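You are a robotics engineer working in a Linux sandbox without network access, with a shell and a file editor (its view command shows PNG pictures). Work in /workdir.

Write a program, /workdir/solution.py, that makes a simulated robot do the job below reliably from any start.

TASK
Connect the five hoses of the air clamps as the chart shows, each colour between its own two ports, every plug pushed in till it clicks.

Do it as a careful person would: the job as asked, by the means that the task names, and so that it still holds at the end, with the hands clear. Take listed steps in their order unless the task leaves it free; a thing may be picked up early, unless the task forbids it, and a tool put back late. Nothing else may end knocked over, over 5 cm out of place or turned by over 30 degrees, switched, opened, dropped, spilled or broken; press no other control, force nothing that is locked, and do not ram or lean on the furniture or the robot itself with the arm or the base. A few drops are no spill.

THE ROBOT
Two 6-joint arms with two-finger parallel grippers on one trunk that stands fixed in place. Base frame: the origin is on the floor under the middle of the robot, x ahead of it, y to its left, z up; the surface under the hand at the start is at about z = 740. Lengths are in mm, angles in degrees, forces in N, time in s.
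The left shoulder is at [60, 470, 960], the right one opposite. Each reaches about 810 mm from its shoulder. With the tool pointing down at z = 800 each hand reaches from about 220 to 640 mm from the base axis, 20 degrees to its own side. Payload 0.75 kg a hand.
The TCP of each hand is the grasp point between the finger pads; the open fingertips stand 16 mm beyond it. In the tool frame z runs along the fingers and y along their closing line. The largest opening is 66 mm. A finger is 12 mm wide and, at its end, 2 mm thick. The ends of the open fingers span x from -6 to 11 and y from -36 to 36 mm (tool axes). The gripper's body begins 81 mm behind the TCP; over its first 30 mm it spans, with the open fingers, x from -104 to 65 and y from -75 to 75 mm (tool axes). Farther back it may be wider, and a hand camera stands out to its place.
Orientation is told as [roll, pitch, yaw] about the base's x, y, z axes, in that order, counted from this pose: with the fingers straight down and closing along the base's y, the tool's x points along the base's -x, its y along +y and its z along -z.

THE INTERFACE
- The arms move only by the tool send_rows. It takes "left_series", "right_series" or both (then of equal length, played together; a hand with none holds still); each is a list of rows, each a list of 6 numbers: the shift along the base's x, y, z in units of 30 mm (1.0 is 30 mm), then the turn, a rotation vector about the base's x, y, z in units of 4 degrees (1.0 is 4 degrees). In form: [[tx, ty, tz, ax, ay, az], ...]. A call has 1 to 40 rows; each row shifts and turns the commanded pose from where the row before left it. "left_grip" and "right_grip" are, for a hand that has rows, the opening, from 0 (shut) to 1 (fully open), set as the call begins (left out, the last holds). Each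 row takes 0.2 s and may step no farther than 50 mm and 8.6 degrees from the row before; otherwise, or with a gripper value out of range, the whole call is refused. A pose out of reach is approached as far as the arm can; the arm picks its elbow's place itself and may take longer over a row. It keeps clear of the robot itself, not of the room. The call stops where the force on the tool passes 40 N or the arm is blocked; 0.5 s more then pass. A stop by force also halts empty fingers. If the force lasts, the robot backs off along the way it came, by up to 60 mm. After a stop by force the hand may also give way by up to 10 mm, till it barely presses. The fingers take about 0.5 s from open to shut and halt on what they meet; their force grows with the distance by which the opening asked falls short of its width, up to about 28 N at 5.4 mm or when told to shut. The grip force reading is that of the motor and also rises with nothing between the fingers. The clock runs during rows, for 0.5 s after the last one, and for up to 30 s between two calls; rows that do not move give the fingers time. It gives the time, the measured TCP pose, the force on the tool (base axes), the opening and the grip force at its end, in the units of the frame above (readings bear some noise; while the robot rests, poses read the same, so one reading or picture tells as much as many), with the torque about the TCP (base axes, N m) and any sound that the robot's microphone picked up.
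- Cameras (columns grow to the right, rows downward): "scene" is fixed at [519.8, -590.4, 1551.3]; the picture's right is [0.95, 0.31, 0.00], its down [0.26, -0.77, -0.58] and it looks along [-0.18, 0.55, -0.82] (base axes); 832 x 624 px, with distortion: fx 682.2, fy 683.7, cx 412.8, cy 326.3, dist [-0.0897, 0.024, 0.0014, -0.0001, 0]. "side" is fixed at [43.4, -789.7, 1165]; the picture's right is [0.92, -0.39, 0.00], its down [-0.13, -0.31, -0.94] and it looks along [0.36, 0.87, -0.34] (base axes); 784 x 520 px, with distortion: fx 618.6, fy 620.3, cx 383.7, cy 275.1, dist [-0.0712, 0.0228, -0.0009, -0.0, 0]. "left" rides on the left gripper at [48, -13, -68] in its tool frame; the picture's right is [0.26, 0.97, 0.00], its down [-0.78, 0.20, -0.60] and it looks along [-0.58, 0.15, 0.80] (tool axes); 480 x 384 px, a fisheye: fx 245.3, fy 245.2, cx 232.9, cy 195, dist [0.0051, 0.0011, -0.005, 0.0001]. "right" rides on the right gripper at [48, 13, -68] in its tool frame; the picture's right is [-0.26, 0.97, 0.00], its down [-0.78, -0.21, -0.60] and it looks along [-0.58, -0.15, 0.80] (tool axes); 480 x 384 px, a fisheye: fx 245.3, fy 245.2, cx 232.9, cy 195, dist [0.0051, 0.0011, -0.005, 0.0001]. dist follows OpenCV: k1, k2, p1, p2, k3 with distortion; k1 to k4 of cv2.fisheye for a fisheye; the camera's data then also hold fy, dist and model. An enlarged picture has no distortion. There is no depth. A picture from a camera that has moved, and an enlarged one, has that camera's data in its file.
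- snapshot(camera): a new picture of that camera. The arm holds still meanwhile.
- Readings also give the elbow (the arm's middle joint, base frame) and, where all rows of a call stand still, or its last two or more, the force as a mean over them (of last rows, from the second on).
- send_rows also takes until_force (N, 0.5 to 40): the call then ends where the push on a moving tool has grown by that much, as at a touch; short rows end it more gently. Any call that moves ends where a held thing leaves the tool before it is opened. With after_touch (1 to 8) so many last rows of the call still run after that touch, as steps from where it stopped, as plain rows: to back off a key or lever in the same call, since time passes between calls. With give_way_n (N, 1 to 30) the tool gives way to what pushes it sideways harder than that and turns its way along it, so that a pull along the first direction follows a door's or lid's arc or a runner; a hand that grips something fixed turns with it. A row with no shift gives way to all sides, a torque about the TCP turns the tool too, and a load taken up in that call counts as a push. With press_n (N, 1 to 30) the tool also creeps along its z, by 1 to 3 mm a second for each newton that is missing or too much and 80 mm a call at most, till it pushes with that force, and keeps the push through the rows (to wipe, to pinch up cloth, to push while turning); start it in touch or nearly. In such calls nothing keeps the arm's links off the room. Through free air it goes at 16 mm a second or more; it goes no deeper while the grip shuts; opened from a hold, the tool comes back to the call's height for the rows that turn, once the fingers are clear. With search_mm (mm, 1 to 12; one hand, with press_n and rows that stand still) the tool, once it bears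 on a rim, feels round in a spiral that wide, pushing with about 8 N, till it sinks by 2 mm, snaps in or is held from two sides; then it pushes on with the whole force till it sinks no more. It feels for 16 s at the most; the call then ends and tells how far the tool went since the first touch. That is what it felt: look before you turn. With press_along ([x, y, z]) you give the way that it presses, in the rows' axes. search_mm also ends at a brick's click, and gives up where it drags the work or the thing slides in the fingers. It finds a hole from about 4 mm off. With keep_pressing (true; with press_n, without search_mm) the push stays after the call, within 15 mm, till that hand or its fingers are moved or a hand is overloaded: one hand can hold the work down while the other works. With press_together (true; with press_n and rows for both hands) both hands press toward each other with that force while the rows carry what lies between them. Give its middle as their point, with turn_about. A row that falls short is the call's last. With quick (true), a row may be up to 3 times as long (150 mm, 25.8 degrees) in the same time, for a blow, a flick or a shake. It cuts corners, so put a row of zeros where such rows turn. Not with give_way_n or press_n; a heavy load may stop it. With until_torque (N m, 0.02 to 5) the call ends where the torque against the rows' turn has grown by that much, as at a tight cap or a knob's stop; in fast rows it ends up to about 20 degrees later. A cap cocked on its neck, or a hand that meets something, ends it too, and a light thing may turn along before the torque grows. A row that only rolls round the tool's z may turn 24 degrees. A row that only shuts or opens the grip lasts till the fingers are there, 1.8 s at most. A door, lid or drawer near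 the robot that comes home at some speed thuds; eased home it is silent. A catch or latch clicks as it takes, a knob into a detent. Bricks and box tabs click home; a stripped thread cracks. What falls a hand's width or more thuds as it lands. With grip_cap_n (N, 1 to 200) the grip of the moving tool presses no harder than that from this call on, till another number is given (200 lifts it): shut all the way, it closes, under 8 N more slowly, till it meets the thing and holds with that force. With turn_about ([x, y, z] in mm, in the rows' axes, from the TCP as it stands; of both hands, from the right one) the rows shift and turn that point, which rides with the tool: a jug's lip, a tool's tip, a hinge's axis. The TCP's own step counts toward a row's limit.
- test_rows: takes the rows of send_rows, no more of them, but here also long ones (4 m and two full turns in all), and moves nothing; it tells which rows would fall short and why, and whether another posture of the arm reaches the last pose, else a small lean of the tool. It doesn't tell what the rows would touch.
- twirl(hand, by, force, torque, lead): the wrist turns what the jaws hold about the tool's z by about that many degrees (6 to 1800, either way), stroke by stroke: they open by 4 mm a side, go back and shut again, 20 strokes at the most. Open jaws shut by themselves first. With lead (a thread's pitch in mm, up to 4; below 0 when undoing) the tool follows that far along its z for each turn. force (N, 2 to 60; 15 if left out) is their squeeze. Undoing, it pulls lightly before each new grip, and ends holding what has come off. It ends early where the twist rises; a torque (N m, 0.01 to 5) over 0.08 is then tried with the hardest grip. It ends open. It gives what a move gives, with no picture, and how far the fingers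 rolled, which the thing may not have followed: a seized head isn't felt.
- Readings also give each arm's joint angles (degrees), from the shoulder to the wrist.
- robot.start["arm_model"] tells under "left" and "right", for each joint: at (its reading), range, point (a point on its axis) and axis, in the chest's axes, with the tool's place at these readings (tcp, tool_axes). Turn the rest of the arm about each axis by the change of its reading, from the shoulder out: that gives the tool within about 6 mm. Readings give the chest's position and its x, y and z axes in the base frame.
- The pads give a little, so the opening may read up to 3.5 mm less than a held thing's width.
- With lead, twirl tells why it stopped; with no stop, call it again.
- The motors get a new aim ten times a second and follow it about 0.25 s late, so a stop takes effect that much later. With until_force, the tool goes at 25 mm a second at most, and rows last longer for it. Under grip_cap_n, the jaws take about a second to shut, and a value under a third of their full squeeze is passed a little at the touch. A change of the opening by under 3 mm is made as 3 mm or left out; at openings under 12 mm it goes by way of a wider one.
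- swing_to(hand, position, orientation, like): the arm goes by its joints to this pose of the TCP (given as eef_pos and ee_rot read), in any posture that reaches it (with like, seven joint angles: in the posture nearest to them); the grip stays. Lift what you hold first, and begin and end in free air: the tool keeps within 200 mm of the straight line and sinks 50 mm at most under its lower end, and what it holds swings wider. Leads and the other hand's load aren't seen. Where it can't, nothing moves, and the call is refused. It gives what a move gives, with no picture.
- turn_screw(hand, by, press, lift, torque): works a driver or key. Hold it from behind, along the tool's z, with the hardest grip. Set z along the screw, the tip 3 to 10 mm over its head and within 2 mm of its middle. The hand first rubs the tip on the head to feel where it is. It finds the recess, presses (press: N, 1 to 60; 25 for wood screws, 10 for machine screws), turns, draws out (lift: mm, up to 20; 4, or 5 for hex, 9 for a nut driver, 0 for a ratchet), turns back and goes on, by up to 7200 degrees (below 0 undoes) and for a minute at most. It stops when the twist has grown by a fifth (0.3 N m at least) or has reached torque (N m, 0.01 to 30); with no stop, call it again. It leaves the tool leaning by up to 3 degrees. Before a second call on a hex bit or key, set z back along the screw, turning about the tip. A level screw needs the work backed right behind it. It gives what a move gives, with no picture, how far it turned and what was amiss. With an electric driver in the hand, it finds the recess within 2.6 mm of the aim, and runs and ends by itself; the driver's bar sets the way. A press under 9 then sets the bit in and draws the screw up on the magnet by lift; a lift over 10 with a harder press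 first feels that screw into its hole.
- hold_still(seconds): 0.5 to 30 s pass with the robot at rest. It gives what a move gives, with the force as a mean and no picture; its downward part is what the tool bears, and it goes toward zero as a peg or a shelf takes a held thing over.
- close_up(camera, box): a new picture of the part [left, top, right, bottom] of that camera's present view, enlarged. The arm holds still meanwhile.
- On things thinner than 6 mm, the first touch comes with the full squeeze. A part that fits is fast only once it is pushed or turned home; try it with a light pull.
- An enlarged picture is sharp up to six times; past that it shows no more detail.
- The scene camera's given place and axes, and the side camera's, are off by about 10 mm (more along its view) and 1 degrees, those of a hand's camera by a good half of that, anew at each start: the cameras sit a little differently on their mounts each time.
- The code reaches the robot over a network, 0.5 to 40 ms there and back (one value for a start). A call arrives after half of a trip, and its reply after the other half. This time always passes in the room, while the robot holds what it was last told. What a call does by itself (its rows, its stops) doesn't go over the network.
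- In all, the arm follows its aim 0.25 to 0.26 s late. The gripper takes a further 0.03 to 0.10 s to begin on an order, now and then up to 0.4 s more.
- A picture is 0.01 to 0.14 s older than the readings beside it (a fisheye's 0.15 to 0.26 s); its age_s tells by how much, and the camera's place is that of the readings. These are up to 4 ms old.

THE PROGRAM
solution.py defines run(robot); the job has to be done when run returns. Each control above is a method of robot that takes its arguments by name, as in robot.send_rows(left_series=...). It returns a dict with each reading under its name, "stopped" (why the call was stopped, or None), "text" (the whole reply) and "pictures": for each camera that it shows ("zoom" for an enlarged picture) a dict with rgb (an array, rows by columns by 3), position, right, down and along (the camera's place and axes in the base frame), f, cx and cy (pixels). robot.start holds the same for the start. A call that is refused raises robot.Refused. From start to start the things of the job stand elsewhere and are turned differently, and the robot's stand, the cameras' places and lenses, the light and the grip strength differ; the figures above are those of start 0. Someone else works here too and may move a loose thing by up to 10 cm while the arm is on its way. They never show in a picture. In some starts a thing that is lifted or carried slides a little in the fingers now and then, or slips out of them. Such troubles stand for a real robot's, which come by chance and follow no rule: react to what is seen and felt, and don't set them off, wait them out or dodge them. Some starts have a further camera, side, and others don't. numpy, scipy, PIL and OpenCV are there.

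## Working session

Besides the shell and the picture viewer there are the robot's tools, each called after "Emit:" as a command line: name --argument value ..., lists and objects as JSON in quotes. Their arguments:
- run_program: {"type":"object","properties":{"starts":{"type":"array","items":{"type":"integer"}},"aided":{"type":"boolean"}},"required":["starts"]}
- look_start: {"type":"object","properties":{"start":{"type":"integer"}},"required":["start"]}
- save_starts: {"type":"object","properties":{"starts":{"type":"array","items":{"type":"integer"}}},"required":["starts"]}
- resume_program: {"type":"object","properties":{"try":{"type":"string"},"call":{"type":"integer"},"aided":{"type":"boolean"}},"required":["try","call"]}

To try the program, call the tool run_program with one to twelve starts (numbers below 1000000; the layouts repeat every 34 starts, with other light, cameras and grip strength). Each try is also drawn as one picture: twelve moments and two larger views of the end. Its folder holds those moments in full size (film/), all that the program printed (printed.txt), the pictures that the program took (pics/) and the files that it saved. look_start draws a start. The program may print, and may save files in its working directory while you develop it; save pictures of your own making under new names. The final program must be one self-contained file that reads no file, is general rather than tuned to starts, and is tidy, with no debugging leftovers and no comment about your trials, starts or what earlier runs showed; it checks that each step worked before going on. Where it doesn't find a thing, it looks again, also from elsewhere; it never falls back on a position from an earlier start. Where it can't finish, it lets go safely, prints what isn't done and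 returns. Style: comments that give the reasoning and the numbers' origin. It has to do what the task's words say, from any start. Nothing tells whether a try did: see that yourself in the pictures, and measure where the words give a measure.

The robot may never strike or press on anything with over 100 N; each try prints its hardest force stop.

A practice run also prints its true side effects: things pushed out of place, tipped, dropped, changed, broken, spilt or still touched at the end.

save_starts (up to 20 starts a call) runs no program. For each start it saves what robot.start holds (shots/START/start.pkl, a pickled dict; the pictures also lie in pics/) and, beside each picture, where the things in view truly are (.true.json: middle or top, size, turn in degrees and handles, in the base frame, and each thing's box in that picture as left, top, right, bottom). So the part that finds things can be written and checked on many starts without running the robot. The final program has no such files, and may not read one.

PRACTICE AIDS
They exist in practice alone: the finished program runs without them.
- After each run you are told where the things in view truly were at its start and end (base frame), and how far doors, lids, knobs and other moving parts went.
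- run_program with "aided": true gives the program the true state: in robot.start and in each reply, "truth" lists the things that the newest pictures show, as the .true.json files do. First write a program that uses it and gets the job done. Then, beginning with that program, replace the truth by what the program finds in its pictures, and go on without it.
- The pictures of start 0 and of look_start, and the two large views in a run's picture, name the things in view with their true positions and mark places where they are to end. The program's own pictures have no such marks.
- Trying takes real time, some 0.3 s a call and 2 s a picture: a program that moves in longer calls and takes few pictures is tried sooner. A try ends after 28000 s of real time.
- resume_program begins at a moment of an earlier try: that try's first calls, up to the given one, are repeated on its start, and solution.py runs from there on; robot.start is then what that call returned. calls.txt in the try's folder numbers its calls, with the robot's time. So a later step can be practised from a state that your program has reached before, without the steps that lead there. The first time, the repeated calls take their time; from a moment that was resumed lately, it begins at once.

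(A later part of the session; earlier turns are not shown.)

Emit:
run_program --starts '[6800,6802,6803,6804,6806,6810,6811,6813,6815,6817,6819,6822]'

```text
start 6800: the program ran to its end; ended at 812 s after 553 calls; force stops 1, the hardest at 40 N; side effects: none; picture: runs/029_start6800/film.png
truly, at the start (base frame, mm): green air hose middle [317.0, -69.0, 744.0]; green hose plug middle [308.0, 167.0, 747.0], turned -44.0 degrees; green hose plug middle [327.0, -305.0, 747.0], turned 23.0 degrees; red air hose middle [330.0, 148.0, 744.0]; red hose plug middle [327.0, 384.0, 747.0], turned -35.0 degrees; red hose plug middle [332.0, -88.0, 747.0], turned -88.0 degrees; yellow air hose middle [448.0, -116.0, 744.0]; yellow hose plug middle [485.0, 117.0, 747.0], turned 136.0 degrees; yellow hose plug middle [411.0, -349.0, 747.0], turned 114.0 degrees; blue air hose middle [421.0, 107.0, 746.0]; blue hose plug middle [456.0, 340.0, 747.0], turned 71.0 degrees; blue hose plug middle [375.0, -124.0, 747.0], turned -20.0 degrees; white air hose middle [421.0, 16.0, 745.0]; white hose plug middle [402.0, 251.0, 747.0], turned 4.0 degrees; white hose plug middle [422.0, -219.0, 747.0], turned 178.0 degrees; hose chart middle [693.0, -35.0, 963.0], turned -90.0 degrees
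truly, at the end (base frame, mm): green air hose middle [373.0, -231.0, 764.0]; green hose plug middle [490.0, -127.0, 779.0], turned -51.0 degrees; green hose plug middle [490.0, -335.0, 780.0], turned 83.0 degrees; red air hose middle [380.0, 187.0, 767.0]; red hose plug middle [490.0, 315.0, 780.0], turned 88.0 degrees; red hose plug middle [490.0, 57.0, 780.0], turned -106.0 degrees; yellow air hose middle [371.0, -174.0, 760.0]; yellow hose plug middle [490.0, -81.0, 780.0], turned 35.0 degrees; yellow hose plug middle [489.0, -265.0, 780.0], turned -94.0 degrees; blue air hose middle [376.0, 129.0, 763.0]; blue hose plug middle [489.0, 245.0, 780.0], turned 89.0 degrees; blue hose plug middle [490.0, 11.0, 780.0], turned -91.0 degrees; white air hose middle [370.0, 59.0, 761.0]; white hose plug middle [490.0, 150.0, 779.0], turned -90.0 degrees; white hose plug middle [490.0, -35.0, 780.0], turned -90.0 degrees; wooden riser middle [335.0, -640.0, 746.0], turned -90.0 degrees
All five hoses are connected.

start 6802: the program ran to its end; ended at 731 s after 499 calls; force stops 0; side effects: none; picture: runs/029_start6802/film.png
truly, at the start (base frame, mm): green air hose middle [325.0, -190.0, 744.0]; green hose plug middle [283.0, 42.0, 747.0], turned -37.0 degrees; green hose plug middle [367.0, -422.0, 747.0], turned 31.0 degrees; red air hose middle [349.0, 157.0, 744.0]; red hose plug middle [370.0, 392.0, 747.0], turned -41.0 degrees; red hose plug middle [329.0, -78.0, 747.0], turned -94.0 degrees; yellow air hose middle [386.0, -92.0, 744.0]; yellow hose plug middle [379.0, 144.0, 747.0], turned 156.0 degrees; yellow hose plug middle [392.0, -328.0, 747.0], turned 154.0 degrees; blue air hose middle [465.0, 99.0, 744.0]; blue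 hose plug middle [453.0, 335.0, 747.0], turned 46.0 degrees; blue hose plug middle [476.0, -137.0, 747.0], turned 77.0 degrees; white air hose middle [440.0, -11.0, 744.0]; white hose plug middle [435.0, 225.0, 747.0], turned 114.0 degrees; white hose plug middle [432.0, -247.0, 747.0], turned 83.0 degrees; hose chart middle [693.0, -35.0, 963.0], turned -90.0 degrees
truly, at the end (base frame, mm): green air hose middle [373.0, -231.0, 765.0]; green hose plug middle [490.0, -127.0, 780.0], turned 90.0 degrees; green hose plug middle [490.0, -335.0, 780.0], turned 91.0 degrees; red air hose middle [379.0, 186.0, 766.0]; red hose plug middle [489.0, 315.0, 780.0], turned 86.0 degrees; red hose plug middle [490.0, 57.0, 780.0], turned -114.0 degrees; yellow air hose middle [371.0, -173.0, 760.0]; yellow hose plug middle [490.0, -81.0, 780.0], turned 74.0 degrees; yellow hose plug middle [490.0, -265.0, 780.0], turned 90.0 degrees; blue air hose middle [376.0, 129.0, 763.0]; blue hose plug middle [490.0, 245.0, 780.0], turned 90.0 degrees; blue hose plug middle [490.0, 11.0, 779.0], turned -92.0 degrees; white air hose middle [371.0, 59.0, 760.0]; white hose plug middle [490.0, 150.0, 780.0], turned -81.0 degrees; white hose plug middle [490.0, -35.0, 780.0], turned -91.0 degrees; wooden riser middle [335.0, -640.0, 746.0], turned -90.0 degrees
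All five hoses are connected.

start 6803: the program ran to its end; ended at 871 s after 602 calls; force stops 2, the hardest at 40 N; side effects: none; picture: runs/029_start6803/film.png
truly, at the start (base frame, mm): green air hose middle [297.0, -148.0, 744.0]; green hose plug middle [300.0, 88.0, 747.0], turned 53.0 degrees; green hose plug middle [296.0, -384.0, 747.0], turned 67.0 degrees; red air hose middle [351.0, 139.0, 744.0]; red hose plug middle [344.0, 375.0, 747.0], turned 50.0 degrees; red hose plug middle [360.0, -97.0, 747.0], turned 93.0 degrees; yellow air hose middle [480.0, -126.0, 744.0]; yellow hose plug middle [478.0, 110.0, 747.0], turned 155.0 degrees; yellow hose plug middle [482.0, -362.0, 747.0], turned 153.0 degrees; blue air hose middle [407.0, 126.0, 746.0]; blue hose plug middle [446.0, 357.0, 747.0], turned -179.0 degrees; blue hose plug middle [315.0, -88.0, 748.0], turned -121.0 degrees; white air hose middle [432.0, -11.0, 744.0]; white hose plug middle [462.0, 223.0, 747.0], turned 81.0 degrees; white hose plug middle [401.0, -245.0, 747.0], turned 44.0 degrees; hose chart middle [693.0, -35.0, 963.0], turned -90.0 degrees
truly, at the end (base frame, mm): green air hose middle [372.0, -231.0, 762.0]; green hose plug middle [489.0, -127.0, 779.0], turned -67.0 degrees; green hose plug middle [489.0, -335.0, 779.0], turned 105.0 degrees; red air hose middle [380.0, 186.0, 766.0]; red hose plug middle [490.0, 315.0, 780.0], turned 88.0 degrees; red hose plug middle [490.0, 57.0, 780.0], turned -132.0 degrees; yellow air hose middle [371.0, -173.0, 760.0]; yellow hose plug middle [490.0, -81.0, 780.0], turned -13.0 degrees; yellow hose plug middle [490.0, -265.0, 780.0], turned -93.0 degrees; blue air hose middle [376.0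, 129.0, 763.0]; blue hose plug middle [490.0, 245.0, 780.0], turned -24.0 degrees; blue hose plug middle [490.0, 11.0, 780.0], turned -92.0 degrees; white air hose middle [370.0, 60.0, 759.0]; white hose plug middle [490.0, 150.0, 780.0], turned -42.0 degrees; white hose plug middle [489.0, -35.0, 779.0], turned -94.0 degrees; wooden riser middle [335.0, -640.0, 746.0], turned -90.0 degrees
All five hoses are connected.

start 6804: the program ran to its end; ended at 783 s after 521 calls; force stops 1, the hardest at 40 N; side effects: none; picture: runs/029_start6804/film.png
truly, at the start (base frame, mm): green air hose middle [357.0, 17.0, 744.0]; green hose plug middle [335.0, 252.0, 747.0], turned -41.0 degrees; green hose plug middle [379.0, -218.0, 747.0], turned 26.0 degrees; red air hose middle [416.0, 143.0, 744.0]; red hose plug middle [430.0, 379.0, 747.0], turned -39.0 degrees; red hose plug middle [403.0, -93.0, 747.0], turned -92.0 degrees; yellow air hose middle [433.0, 48.0, 744.0]; yellow hose plug middle [446.0, 284.0, 747.0], turned 152.0 degrees; yellow hose plug middle [420.0, -187.0, 747.0], turned 151.0 degrees; blue air hose middle [464.0, 214.0, 744.0]; blue hose plug middle [462.0, 450.0, 747.0], turned -48.0 degrees; blue hose plug middle [466.0, -22.0, 747.0], turned -32.0 degrees; white air hose middle [513.0, 140.0, 744.0]; white hose plug middle [509.0, 376.0, 747.0], turned -46.0 degrees; white hose plug middle [518.0, -96.0, 747.0], turned 22.0 degrees
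truly, at the end (base frame, mm): green air hose middle [423.0, -130.0, 763.0]; green hose plug middle [540.0, -27.0, 780.0], turned 90.0 degrees; green hose plug middle [540.0, -235.0, 779.0], turned -126.0 degrees; red air hose middle [430.0, 285.0, 765.0]; red hose plug middle [540.0, 415.0, 780.0], turned 85.0 degrees; red hose plug middle [540.0, 157.0, 780.0], turned -156.0 degrees; yellow air hose middle [421.0, -72.0, 760.0]; yellow hose plug middle [540.0, 19.0, 780.0], turned 88.0 degrees; yellow hose plug middle [539.0, -165.0, 780.0], turned 91.0 degrees; blue air hose middle [426.0, 227.0, 762.0]; blue hose plug middle [540.0, 345.0, 780.0], turned 85.0 degrees; blue hose plug middle [539.0, 111.0, 780.0], turned 133.0 degrees; white air hose middle [421.0, 156.0, 761.0]; white hose plug middle [540.0, 250.0, 780.0], turned 90.0 degrees; white hose plug middle [540.0, 65.0, 781.0], turned -57.0 degrees; wooden riser middle [385.0, -540.0, 746.0], turned -90.0 degrees
All five hoses are connected.

start 6806: the program ran to its end; ended at 874 s after 605 calls; force stops 0; side effects: none; picture: runs/029_start6806/film.png
truly, at the start (base frame, mm): green air hose middle [332.0, -152.0, 744.0]; green hose plug middle [312.0, 83.0, 747.0], turned -42.0 degrees; green hose plug middle [351.0, -387.0, 747.0], turned 26.0 degrees; red air hose middle [352.0, 115.0, 744.0]; red hose plug middle [346.0, 351.0, 747.0], turned -34.0 degrees; red hose plug middle [357.0, -121.0, 747.0], turned -88.0 degrees; yellow air hose middle [449.0, -52.0, 745.0]; yellow hose plug middle [484.0, 180.0, 748.0], turned -107.0 degrees; yellow hose plug middle [444.0, -287.0, 747.0], turned 64.0 degrees; blue air hose middle [430.0, 127.0, 744.0]; blue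 hose plug middle [442.0, 363.0, 747.0], turned 33.0 degrees; blue hose plug middle [422.0, -109.0, 747.0], turned 23.0 degrees; white air hose middle [470.0, 28.0, 744.0]; white hose plug middle [489.0, 262.0, 747.0], turned 12.0 degrees; white hose plug middle [481.0, -207.0, 747.0], turned 99.0 degrees; hose chart middle [693.0, 15.0, 963.0], turned -90.0 degrees
truly, at the end (base frame, mm): green air hose middle [373.0, -181.0, 763.0]; green hose plug middle [490.0, -77.0, 780.0], turned -81.0 degrees; green hose plug middle [490.0, -285.0, 779.0], turned 101.0 degrees; red air hose middle [380.0, 236.0, 765.0]; red hose plug middle [489.0, 365.0, 780.0], turned -19.0 degrees; red hose plug middle [490.0, 107.0, 780.0], turned -104.0 degrees; yellow air hose middle [371.0, -123.0, 760.0]; yellow hose plug middle [490.0, -31.0, 780.0], turned 11.0 degrees; yellow hose plug middle [490.0, -215.0, 780.0], turned -113.0 degrees; blue air hose middle [376.0, 177.0, 763.0]; blue hose plug middle [489.0, 295.0, 780.0], turned 84.0 degrees; blue hose plug middle [490.0, 61.0, 780.0], turned -132.0 degrees; white air hose middle [371.0, 110.0, 760.0]; white hose plug middle [490.0, 200.0, 780.0], turned -83.0 degrees; white hose plug middle [489.0, 15.0, 780.0], turned -90.0 degrees; wooden riser middle [335.0, -590.0, 746.0], turned -90.0 degrees
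All five hoses are connected.

start 6810: the program ran to its end; ended at 775 s after 530 calls; force stops 0; side effects: none; picture: runs/029_start6810/film.png
truly, at the start (base frame, mm): green air hose middle [323.0, -151.0, 746.0]; green hose plug middle [221.0, 62.0, 748.0], turned -60.0 degrees; green hose plug middle [403.0, -372.0, 747.0], turned 179.0 degrees; red air hose middle [299.0, 114.0, 744.0]; red hose plug middle [321.0, 349.0, 747.0], turned 110.0 degrees; red hose plug middle [263.0, -119.0, 747.0], turned 57.0 degrees; yellow air hose middle [337.0, -109.0, 746.0]; yellow hose plug middle [317.0, 126.0, 747.0], turned 166.0 degrees; yellow hose plug middle [336.0, -344.0, 748.0], turned -93.0 degrees; blue air hose middle [382.0, 146.0, 746.0]; blue hose plug middle [401.0, 381.0, 747.0], turned 21.0 degrees; blue hose plug middle [395.0, -88.0, 748.0], turned -80.0 degrees; white air hose middle [378.0, 13.0, 744.0]; white hose plug middle [326.0, 243.0, 747.0], turned 44.0 degrees; white hose plug middle [428.0, -218.0, 747.0], turned 20.0 degrees; hose chart middle [643.0, 15.0, 963.0], turned -90.0 degrees
truly, at the end (base frame, mm): green air hose middle [328.0, -184.0, 767.0]; green hose plug middle [440.0, -77.0, 780.0], turned 90.0 degrees; green hose plug middle [440.0, -285.0, 781.0], turned 90.0 degrees; red air hose middle [330.0, 236.0, 766.0]; red hose plug middle [440.0, 365.0, 780.0], turned -79.0 degrees; red hose plug middle [440.0, 107.0, 780.0], turned -101.0 degrees; yellow air hose middle [332.0, -119.0, 758.0]; yellow hose plug middle [440.0, -30.0, 780.0], turned 41.0 degrees; yellow hose plug middle [440.0, -215.0, 780.0], turned -137.0 degrees; blue air hose middle [326.0, 177.0, 763.0]; blue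 hose plug middle [440.0, 295.0, 780.0], turned 84.0 degrees; blue hose plug middle [440.0, 61.0, 780.0], turned 113.0 degrees; white air hose middle [320.0, 108.0, 760.0]; white hose plug middle [440.0, 200.0, 780.0], turned 56.0 degrees; white hose plug middle [439.0, 15.0, 780.0], turned -90.0 degrees; wooden riser middle [285.0, -590.0, 746.0], turned -90.0 degrees
All five hoses are connected.

start 6811: the program ran to its end; ended at 872 s after 595 calls; force stops 0; side effects: none; picture: runs/029_start6811/film.png
truly, at the start (base frame, mm): green air hose middle [297.0, -167.0, 744.0]; green hose plug middle [311.0, 69.0, 747.0], turned 5.0 degrees; green hose plug middle [282.0, -402.0, 747.0], turned 75.0 degrees; red air hose middle [358.0, 113.0, 745.0]; red hose plug middle [380.0, 348.0, 747.0], turned 24.0 degrees; red hose plug middle [337.0, -122.0, 748.0], turned -98.0 degrees; yellow air hose middle [350.0, -71.0, 744.0]; yellow hose plug middle [309.0, 161.0, 747.0], turned 77.0 degrees; yellow hose plug middle [393.0, -303.0, 747.0], turned 120.0 degrees; blue air hose middle [421.0, 16.0, 744.0]; blue hose plug middle [431.0, 252.0, 747.0], turned -178.0 degrees; blue hose plug middle [409.0, -219.0, 747.0], turned 130.0 degrees; white air hose middle [414.0, -28.0, 746.0]; white hose plug middle [373.0, 202.0, 747.0], turned 163.0 degrees; white hose plug middle [491.0, -250.0, 747.0], turned -180.0 degrees
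truly, at the end (base frame, mm): green air hose middle [373.0, -281.0, 765.0]; green hose plug middle [490.0, -177.0, 780.0], turned -25.0 degrees; green hose plug middle [490.0, -385.0, 780.0], turned 89.0 degrees; red air hose middle [380.0, 136.0, 765.0]; red hose plug middle [490.0, 265.0, 780.0], turned 87.0 degrees; red hose plug middle [489.0, 7.0, 780.0], turned -94.0 degrees; yellow air hose middle [371.0, -223.0, 760.0]; yellow hose plug middle [490.0, -131.0, 780.0], turned 83.0 degrees; yellow hose plug middle [490.0, -315.0, 780.0], turned 92.0 degrees; blue air hose middle [376.0, 79.0, 762.0]; blue hose plug middle [490.0, 195.0, 779.0], turned -36.0 degrees; blue hose plug middle [490.0, -39.0, 780.0], turned -92.0 degrees; white air hose middle [371.0, 6.0, 759.0]; white hose plug middle [490.0, 100.0, 780.0], turned -37.0 degrees; white hose plug middle [489.0, -85.0, 779.0], turned -97.0 degrees; wooden riser middle [335.0, -690.0, 746.0], turned -90.0 degrees
Looking again: the red plug did not go in.
Looking again: there is no room for the fingers at the blue plug.
All five hoses are connected.

start 6813: the program ran to its end; ended at 811 s after 552 calls; force stops 0; side effects: none; picture: runs/029_start6813/film.png
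truly, at the start (base frame, mm): green air hose middle [323.0, -76.0, 745.0]; green hose plug middle [332.0, 158.0, 747.0], turned 173.0 degrees; green hose plug middle [351.0, -310.0, 747.0], turned 9.0 degrees; red air hose middle [282.0, 40.0, 744.0]; red hose plug middle [282.0, 276.0, 747.0], turned 14.0 degrees; red hose plug middle [283.0, -196.0, 747.0], turned 20.0 degrees; yellow air hose middle [368.0, 1.0, 744.0]; yellow hose plug middle [358.0, 237.0, 747.0], turned 157.0 degrees; yellow hose plug middle [377.0, -235.0, 747.0], turned 155.0 degrees; blue air hose middle [428.0, 57.0, 744.0]; blue hose plug middle [426.0, 293.0, 747.0], turned -48.0 degrees; blue hose plug middle [430.0, -179.0, 747.0], turned -32.0 degrees; white air hose middle [475.0, -117.0, 744.0]; white hose plug middle [461.0, 118.0, 747.0], turned -43.0 degrees; white hose plug middle [488.0, -353.0, 747.0], turned 24.0 degrees; hose chart middle [693.0, -85.0, 963.0], turned -90.0 degrees
truly, at the end (base frame, mm): green air hose middle [373.0, -280.0, 765.0]; green hose plug middle [489.0, -177.0, 780.0], turned 90.0 degrees; green hose plug middle [490.0, -385.0, 779.0], turned 90.0 degrees; red air hose middle [381.0, 136.0, 759.0]; red hose plug middle [490.0, 265.0, 780.0], turned -80.0 degrees; red hose plug middle [490.0, 7.0, 780.0], turned 104.0 degrees; yellow air hose middle [371.0, -225.0, 761.0]; yellow hose plug middle [489.0, -131.0, 780.0], turned 89.0 degrees; yellow hose plug middle [489.0, -315.0, 780.0], turned 91.0 degrees; blue air hose middle [376.0, 78.0, 765.0]; blue hose plug middle [490.0, 195.0, 780.0], turned -84.0 degrees; blue hose plug middle [490.0, -39.0, 780.0], turned -91.0 degrees; white air hose middle [371.0, 10.0, 761.0]; white hose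 plug middle [490.0, 100.0, 780.0], turned 89.0 degrees; white hose plug middle [490.0, -85.0, 780.0], turned 76.0 degrees; wooden riser middle [335.0, -690.0, 746.0], turned -90.0 degrees
Looking again: there is no room for the fingers at the blue plug.
All five hoses are connected.

start 6815: the program ran to its end; ended at 731 s after 507 calls; force stops 2, the hardest at 40 N; side effects: none; picture: runs/029_start6815/film.png
truly, at the start (base frame, mm): green air hose middle [329.0, -210.0, 744.0]; green hose plug middle [313.0, 25.0, 747.0], turned -43.0 degrees; green hose plug middle [346.0, -446.0, 747.0], turned 25.0 degrees; red air hose middle [372.0, 162.0, 744.0]; red hose plug middle [387.0, 397.0, 747.0], turned -39.0 degrees; red hose plug middle [357.0, -74.0, 747.0], turned -93.0 degrees; yellow air hose middle [444.0, -142.0, 744.0]; yellow hose plug middle [438.0, 94.0, 747.0], turned 67.0 degrees; yellow hose plug middle [449.0, -378.0, 747.0], turned 88.0 degrees; blue air hose middle [475.0, 97.0, 744.0]; blue hose plug middle [466.0, 333.0, 747.0], turned -46.0 degrees; blue hose plug middle [484.0, -139.0, 747.0], turned -30.0 degrees; white air hose middle [454.0, -59.0, 744.0]; white hose plug middle [447.0, 177.0, 747.0], turned 51.0 degrees; white hose plug middle [479.0, -293.0, 747.0], turned 162.0 degrees; hose chart middle [693.0, -35.0, 963.0], turned -90.0 degrees
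truly, at the end (base frame, mm): green air hose middle [373.0, -231.0, 763.0]; green hose plug middle [490.0, -127.0, 780.0], turned -57.0 degrees; green hose plug middle [489.0, -335.0, 780.0], turned 93.0 degrees; red air hose middle [380.0, 186.0, 766.0]; red hose plug middle [490.0, 315.0, 780.0], turned 86.0 degrees; red hose plug middle [490.0, 57.0, 780.0], turned -108.0 degrees; yellow air hose middle [371.0, -173.0, 760.0]; yellow hose plug middle [490.0, -81.0, 780.0], turned -58.0 degrees; yellow hose plug middle [490.0, -265.0, 779.0], turned -97.0 degrees; blue air hose middle [376.0, 127.0, 763.0]; blue hose plug middle [489.0, 245.0, 780.0], turned 88.0 degrees; blue hose plug middle [490.0, 11.0, 780.0], turned 90.0 degrees; white air hose middle [371.0, 57.0, 761.0]; white hose plug middle [490.0, 150.0, 780.0], turned 88.0 degrees; white hose plug middle [489.0, -35.0, 781.0], turned 88.0 degrees; wooden riser middle [335.0, -640.0, 746.0], turned -90.0 degrees
All five hoses are connected.

start 6817: the program ran to its end; ended at 864 s after 595 calls; force stops 3, the hardest at 40 N; side effects: none; picture: runs/029_start6817/film.png
truly, at the start (base frame, mm): green air hose middle [352.0, 3.0, 746.0]; green hose plug middle [315.0, 236.0, 748.0], turned -75.0 degrees; green hose plug middle [370.0, -232.0, 747.0], turned 71.0 degrees; red air hose middle [340.0, 199.0, 744.0]; red hose plug middle [352.0, 435.0, 747.0], turned 166.0 degrees; red hose plug middle [328.0, -37.0, 747.0], turned 121.0 degrees; yellow air hose middle [408.0, 92.0, 744.0]; yellow hose plug middle [410.0, 328.0, 747.0], turned 154.0 degrees; yellow hose plug middle [405.0, -144.0, 747.0], turned 152.0 degrees; blue air hose middle [495.0, 217.0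, 744.0]; blue hose plug middle [523.0, 452.0, 747.0], turned -55.0 degrees; blue hose plug middle [468.0, -17.0, 747.0], turned -39.0 degrees; white air hose middle [536.0, 143.0, 744.0]; white hose plug middle [535.0, 379.0, 747.0], turned -46.0 degrees; white hose plug middle [537.0, -93.0, 747.0], turned 21.0 degrees; hose chart middle [743.0, 65.0, 963.0], turned -90.0 degrees
truly, at the end (base frame, mm): green air hose middle [423.0, -130.0, 765.0]; green hose plug middle [540.0, -27.0, 780.0], turned 90.0 degrees; green hose plug middle [539.0, -235.0, 780.0], turned 89.0 degrees; red air hose middle [430.0, 285.0, 765.0]; red hose plug middle [540.0, 415.0, 780.0], turned -69.0 degrees; red hose plug middle [540.0, 157.0, 780.0], turned -104.0 degrees; yellow air hose middle [421.0, -72.0, 760.0]; yellow hose plug middle [540.0, 19.0, 780.0], turned 89.0 degrees; yellow hose plug middle [540.0, -165.0, 780.0], turned 100.0 degrees; blue air hose middle [426.0, 226.0, 763.0]; blue hose plug middle [539.0, 345.0, 780.0], turned -50.0 degrees; blue hose plug middle [540.0, 111.0, 780.0], turned -94.0 degrees; white air hose middle [421.0, 157.0, 760.0]; white hose plug middle [540.0, 250.0, 780.0], turned 88.0 degrees; white hose plug middle [539.0, 65.0, 781.0], turned 38.0 degrees; wooden riser middle [385.0, -540.0, 746.0], turned -90.0 degrees
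All five hoses are connected.

start 6819: the program ran to its end; ended at 796 s after 561 calls; force stops 2, the hardest at 40 N; side effects: none; picture: runs/029_start6819/film.png
truly, at the start (base frame, mm): green air hose middle [303.0, -116.0, 744.0]; green hose plug middle [299.0, 120.0, 747.0], turned -46.0 degrees; green hose plug middle [307.0, -352.0, 747.0], turned 22.0 degrees; red air hose middle [321.0, 72.0, 744.0]; red hose plug middle [293.0, 307.0, 747.0], turned -29.0 degrees; red hose plug middle [349.0, -162.0, 747.0], turned -82.0 degrees; yellow air hose middle [389.0, -16.0, 744.0]; yellow hose plug middle [363.0, 219.0, 747.0], turned 162.0 degrees; yellow hose plug middle [416.0, -250.0, 747.0], turned 159.0 degrees; blue air hose middle [434.0, 131.0, 744.0]; blue hose plug middle [446.0, 367.0, 747.0], turned -66.0 degrees; blue hose plug middle [423.0, -105.0, 747.0], turned 69.0 degrees; white air hose middle [463.0, 66.0, 744.0]; white hose plug middle [464.0, 302.0, 747.0], turned 81.0 degrees; white hose plug middle [473.0, -170.0, 747.0], turned 113.0 degrees; hose chart middle [693.0, -35.0, 963.0], turned -90.0 degrees
truly, at the end (base frame, mm): green air hose middle [372.0, -230.0, 764.0]; green hose plug middle [489.0, -127.0, 780.0], turned 17.0 degrees; green hose plug middle [489.0, -335.0, 780.0], turned 92.0 degrees; red air hose middle [380.0, 186.0, 765.0]; red hose plug middle [490.0, 315.0, 780.0], turned 86.0 degrees; red hose plug middle [490.0, 57.0, 780.0], turned -128.0 degrees; yellow air hose middle [371.0, -174.0, 760.0]; yellow hose plug middle [489.0, -81.0, 780.0], turned -54.0 degrees; yellow hose plug middle [490.0, -265.0, 780.0], turned 93.0 degrees; blue air hose middle [376.0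, 128.0, 762.0]; blue hose plug middle [490.0, 245.0, 780.0], turned -74.0 degrees; blue hose plug middle [490.0, 11.0, 780.0], turned -91.0 degrees; white air hose middle [371.0, 58.0, 759.0]; white hose plug middle [490.0, 150.0, 780.0], turned -73.0 degrees; white hose plug middle [490.0, -35.0, 780.0], turned -106.0 degrees; wooden riser middle [335.0, -640.0, 746.0], turned -90.0 degrees
All five hoses are connected.

start 6822: the program ran to its end; ended at 856 s after 596 calls; force stops 0; side effects: none; picture: runs/029_start6822/film.png
truly, at the start (base frame, mm): green air hose middle [321.0, -67.0, 744.0]; green hose plug middle [316.0, 169.0, 747.0], turned 85.0 degrees; green hose plug middle [325.0, -303.0, 747.0], turned 92.0 degrees; red air hose middle [331.0, 53.0, 744.0]; red hose plug middle [320.0, 289.0, 747.0], turned 29.0 degrees; red hose plug middle [342.0, -183.0, 747.0], turned 88.0 degrees; yellow air hose middle [370.0, -28.0, 744.0]; yellow hose plug middle [362.0, 208.0, 747.0], turned 157.0 degrees; yellow hose plug middle [379.0, -264.0, 747.0], turned 155.0 degrees; blue air hose middle [433.0, 95.0, 745.0]; blue hose plug middle [380.0, 325.0, 747.0], turned 79.0 degrees; blue hose plug middle [490.0, -134.0, 748.0], turned -77.0 degrees; white air hose middle [476.0, -111.0, 744.0]; white hose plug middle [482.0, 125.0, 747.0], turned 120.0 degrees; white hose plug middle [470.0, -347.0, 747.0], turned 115.0 degrees; hose chart middle [693.0, -35.0, 963.0], turned -90.0 degrees
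truly, at the end (base frame, mm): green air hose middle [373.0, -231.0, 764.0]; green hose plug middle [490.0, -127.0, 780.0], turned 87.0 degrees; green hose plug middle [490.0, -335.0, 780.0], turned 92.0 degrees; red air hose middle [380.0, 187.0, 767.0]; red hose plug middle [490.0, 315.0, 780.0], turned 85.0 degrees; red hose plug middle [490.0, 57.0, 780.0], turned -91.0 degrees; yellow air hose middle [370.0, -173.0, 760.0]; yellow hose plug middle [489.0, -81.0, 780.0], turned 25.0 degrees; yellow hose plug middle [489.0, -265.0, 780.0], turned 92.0 degrees; blue air hose middle [376.0, 127.0, 764.0]; blue hose plug middle [490.0, 245.0, 780.0], turned 6.0 degrees; blue hose plug middle [489.0, 11.0, 780.0], turned -90.0 degrees; white air hose middle [371.0, 61.0, 760.0]; white hose plug middle [490.0, 150.0, 780.0], turned -66.0 degrees; white hose plug middle [490.0, -35.0, 780.0], turned -92.0 degrees; wooden riser middle [335.0, -640.0, 746.0], turned -90.0 degrees
Looking again: there is no room for the fingers at the blue plug.
Looking again: there is no room for the fingers at the blue plug.
All five hoses are connected.
```

View /workdir/runs/029_start6810/film.png

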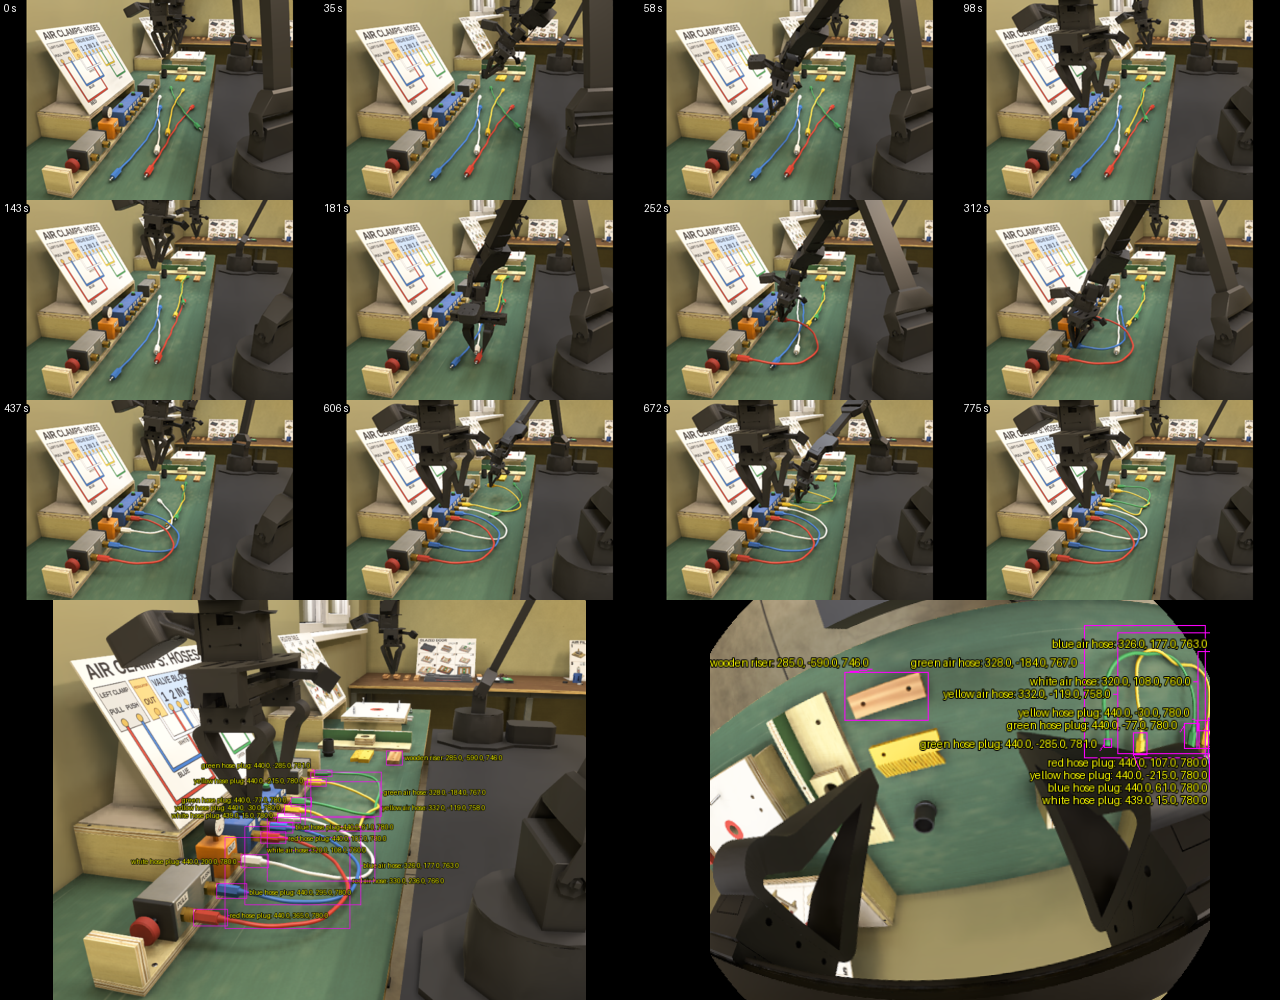

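```bash
cd /workdir && cp solution.py tmp/solution_029.py && ls runs/029_start6810 runs/029_start6810/film && head -c 600 runs/029_start6810/calls.txt; for d in runs/029_*; do echo $d $(grep -c -i "snap" $d/calls.txt) $(grep -c -i "thud" $d/calls.txt); done
```

```text
runs/029_start6810:
calls.txt
film
film.png
pics
printed.txt
solution.py

runs/029_start6810/film:
00_0s.png
01_35s.png
02_58s.png
03_98s.png
04_143s.png
05_181s.png
06_252s.png
07_312s.png
08_437s.png
09_606s.png
10_672s.png
11_775s.png
1 2.8 s send_rows
2 5.1 s send_rows
3 5.2 s close_up
4 5.4 s snapshot
5 8.7 s send_rows
6 8.7 s snapshot
7 11.6 s send_rows
8 11.6 s snapshot
9 16.7 s send_rows
10 16.7 s snapshot
11 21.8 s send_rows
12 21.8 s snapshot
13 25.0 s send_rows
14 25.1 s snapshot
15 27.5 s send_rows
16 27.5 s snapshot
17 31.2 s send_rows
18 35.3 s send_rows
19 35.3 s close_up
20 35.6 s snapshot
21 39.2 s send_rows
22 39.2 s snapshot
23 42.1 s send_rows
24 42.1 s snapshot
25 47.3 s send_rows
26 47.4 s snapshot
27 52.4 s send_rows
28 52.4 s snapshot
29 55.6 s send_rows
30 55.7 s snapshot
31 58.3 s send_rows
32 58.3 s runs/029_start6800 95 0
runs/029_start6802 85 0
runs/029_start6803 101 0
runs/029_start6804 90 0
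runs/029_start6806 106 0
runs/029_start6810 90 0
runs/029_start6811 104 0
runs/029_start6813 99 0
runs/029_start6815 85 0
runs/029_start6817 98 0
runs/029_start6819 94 0
runs/029_start6822 105 0
```

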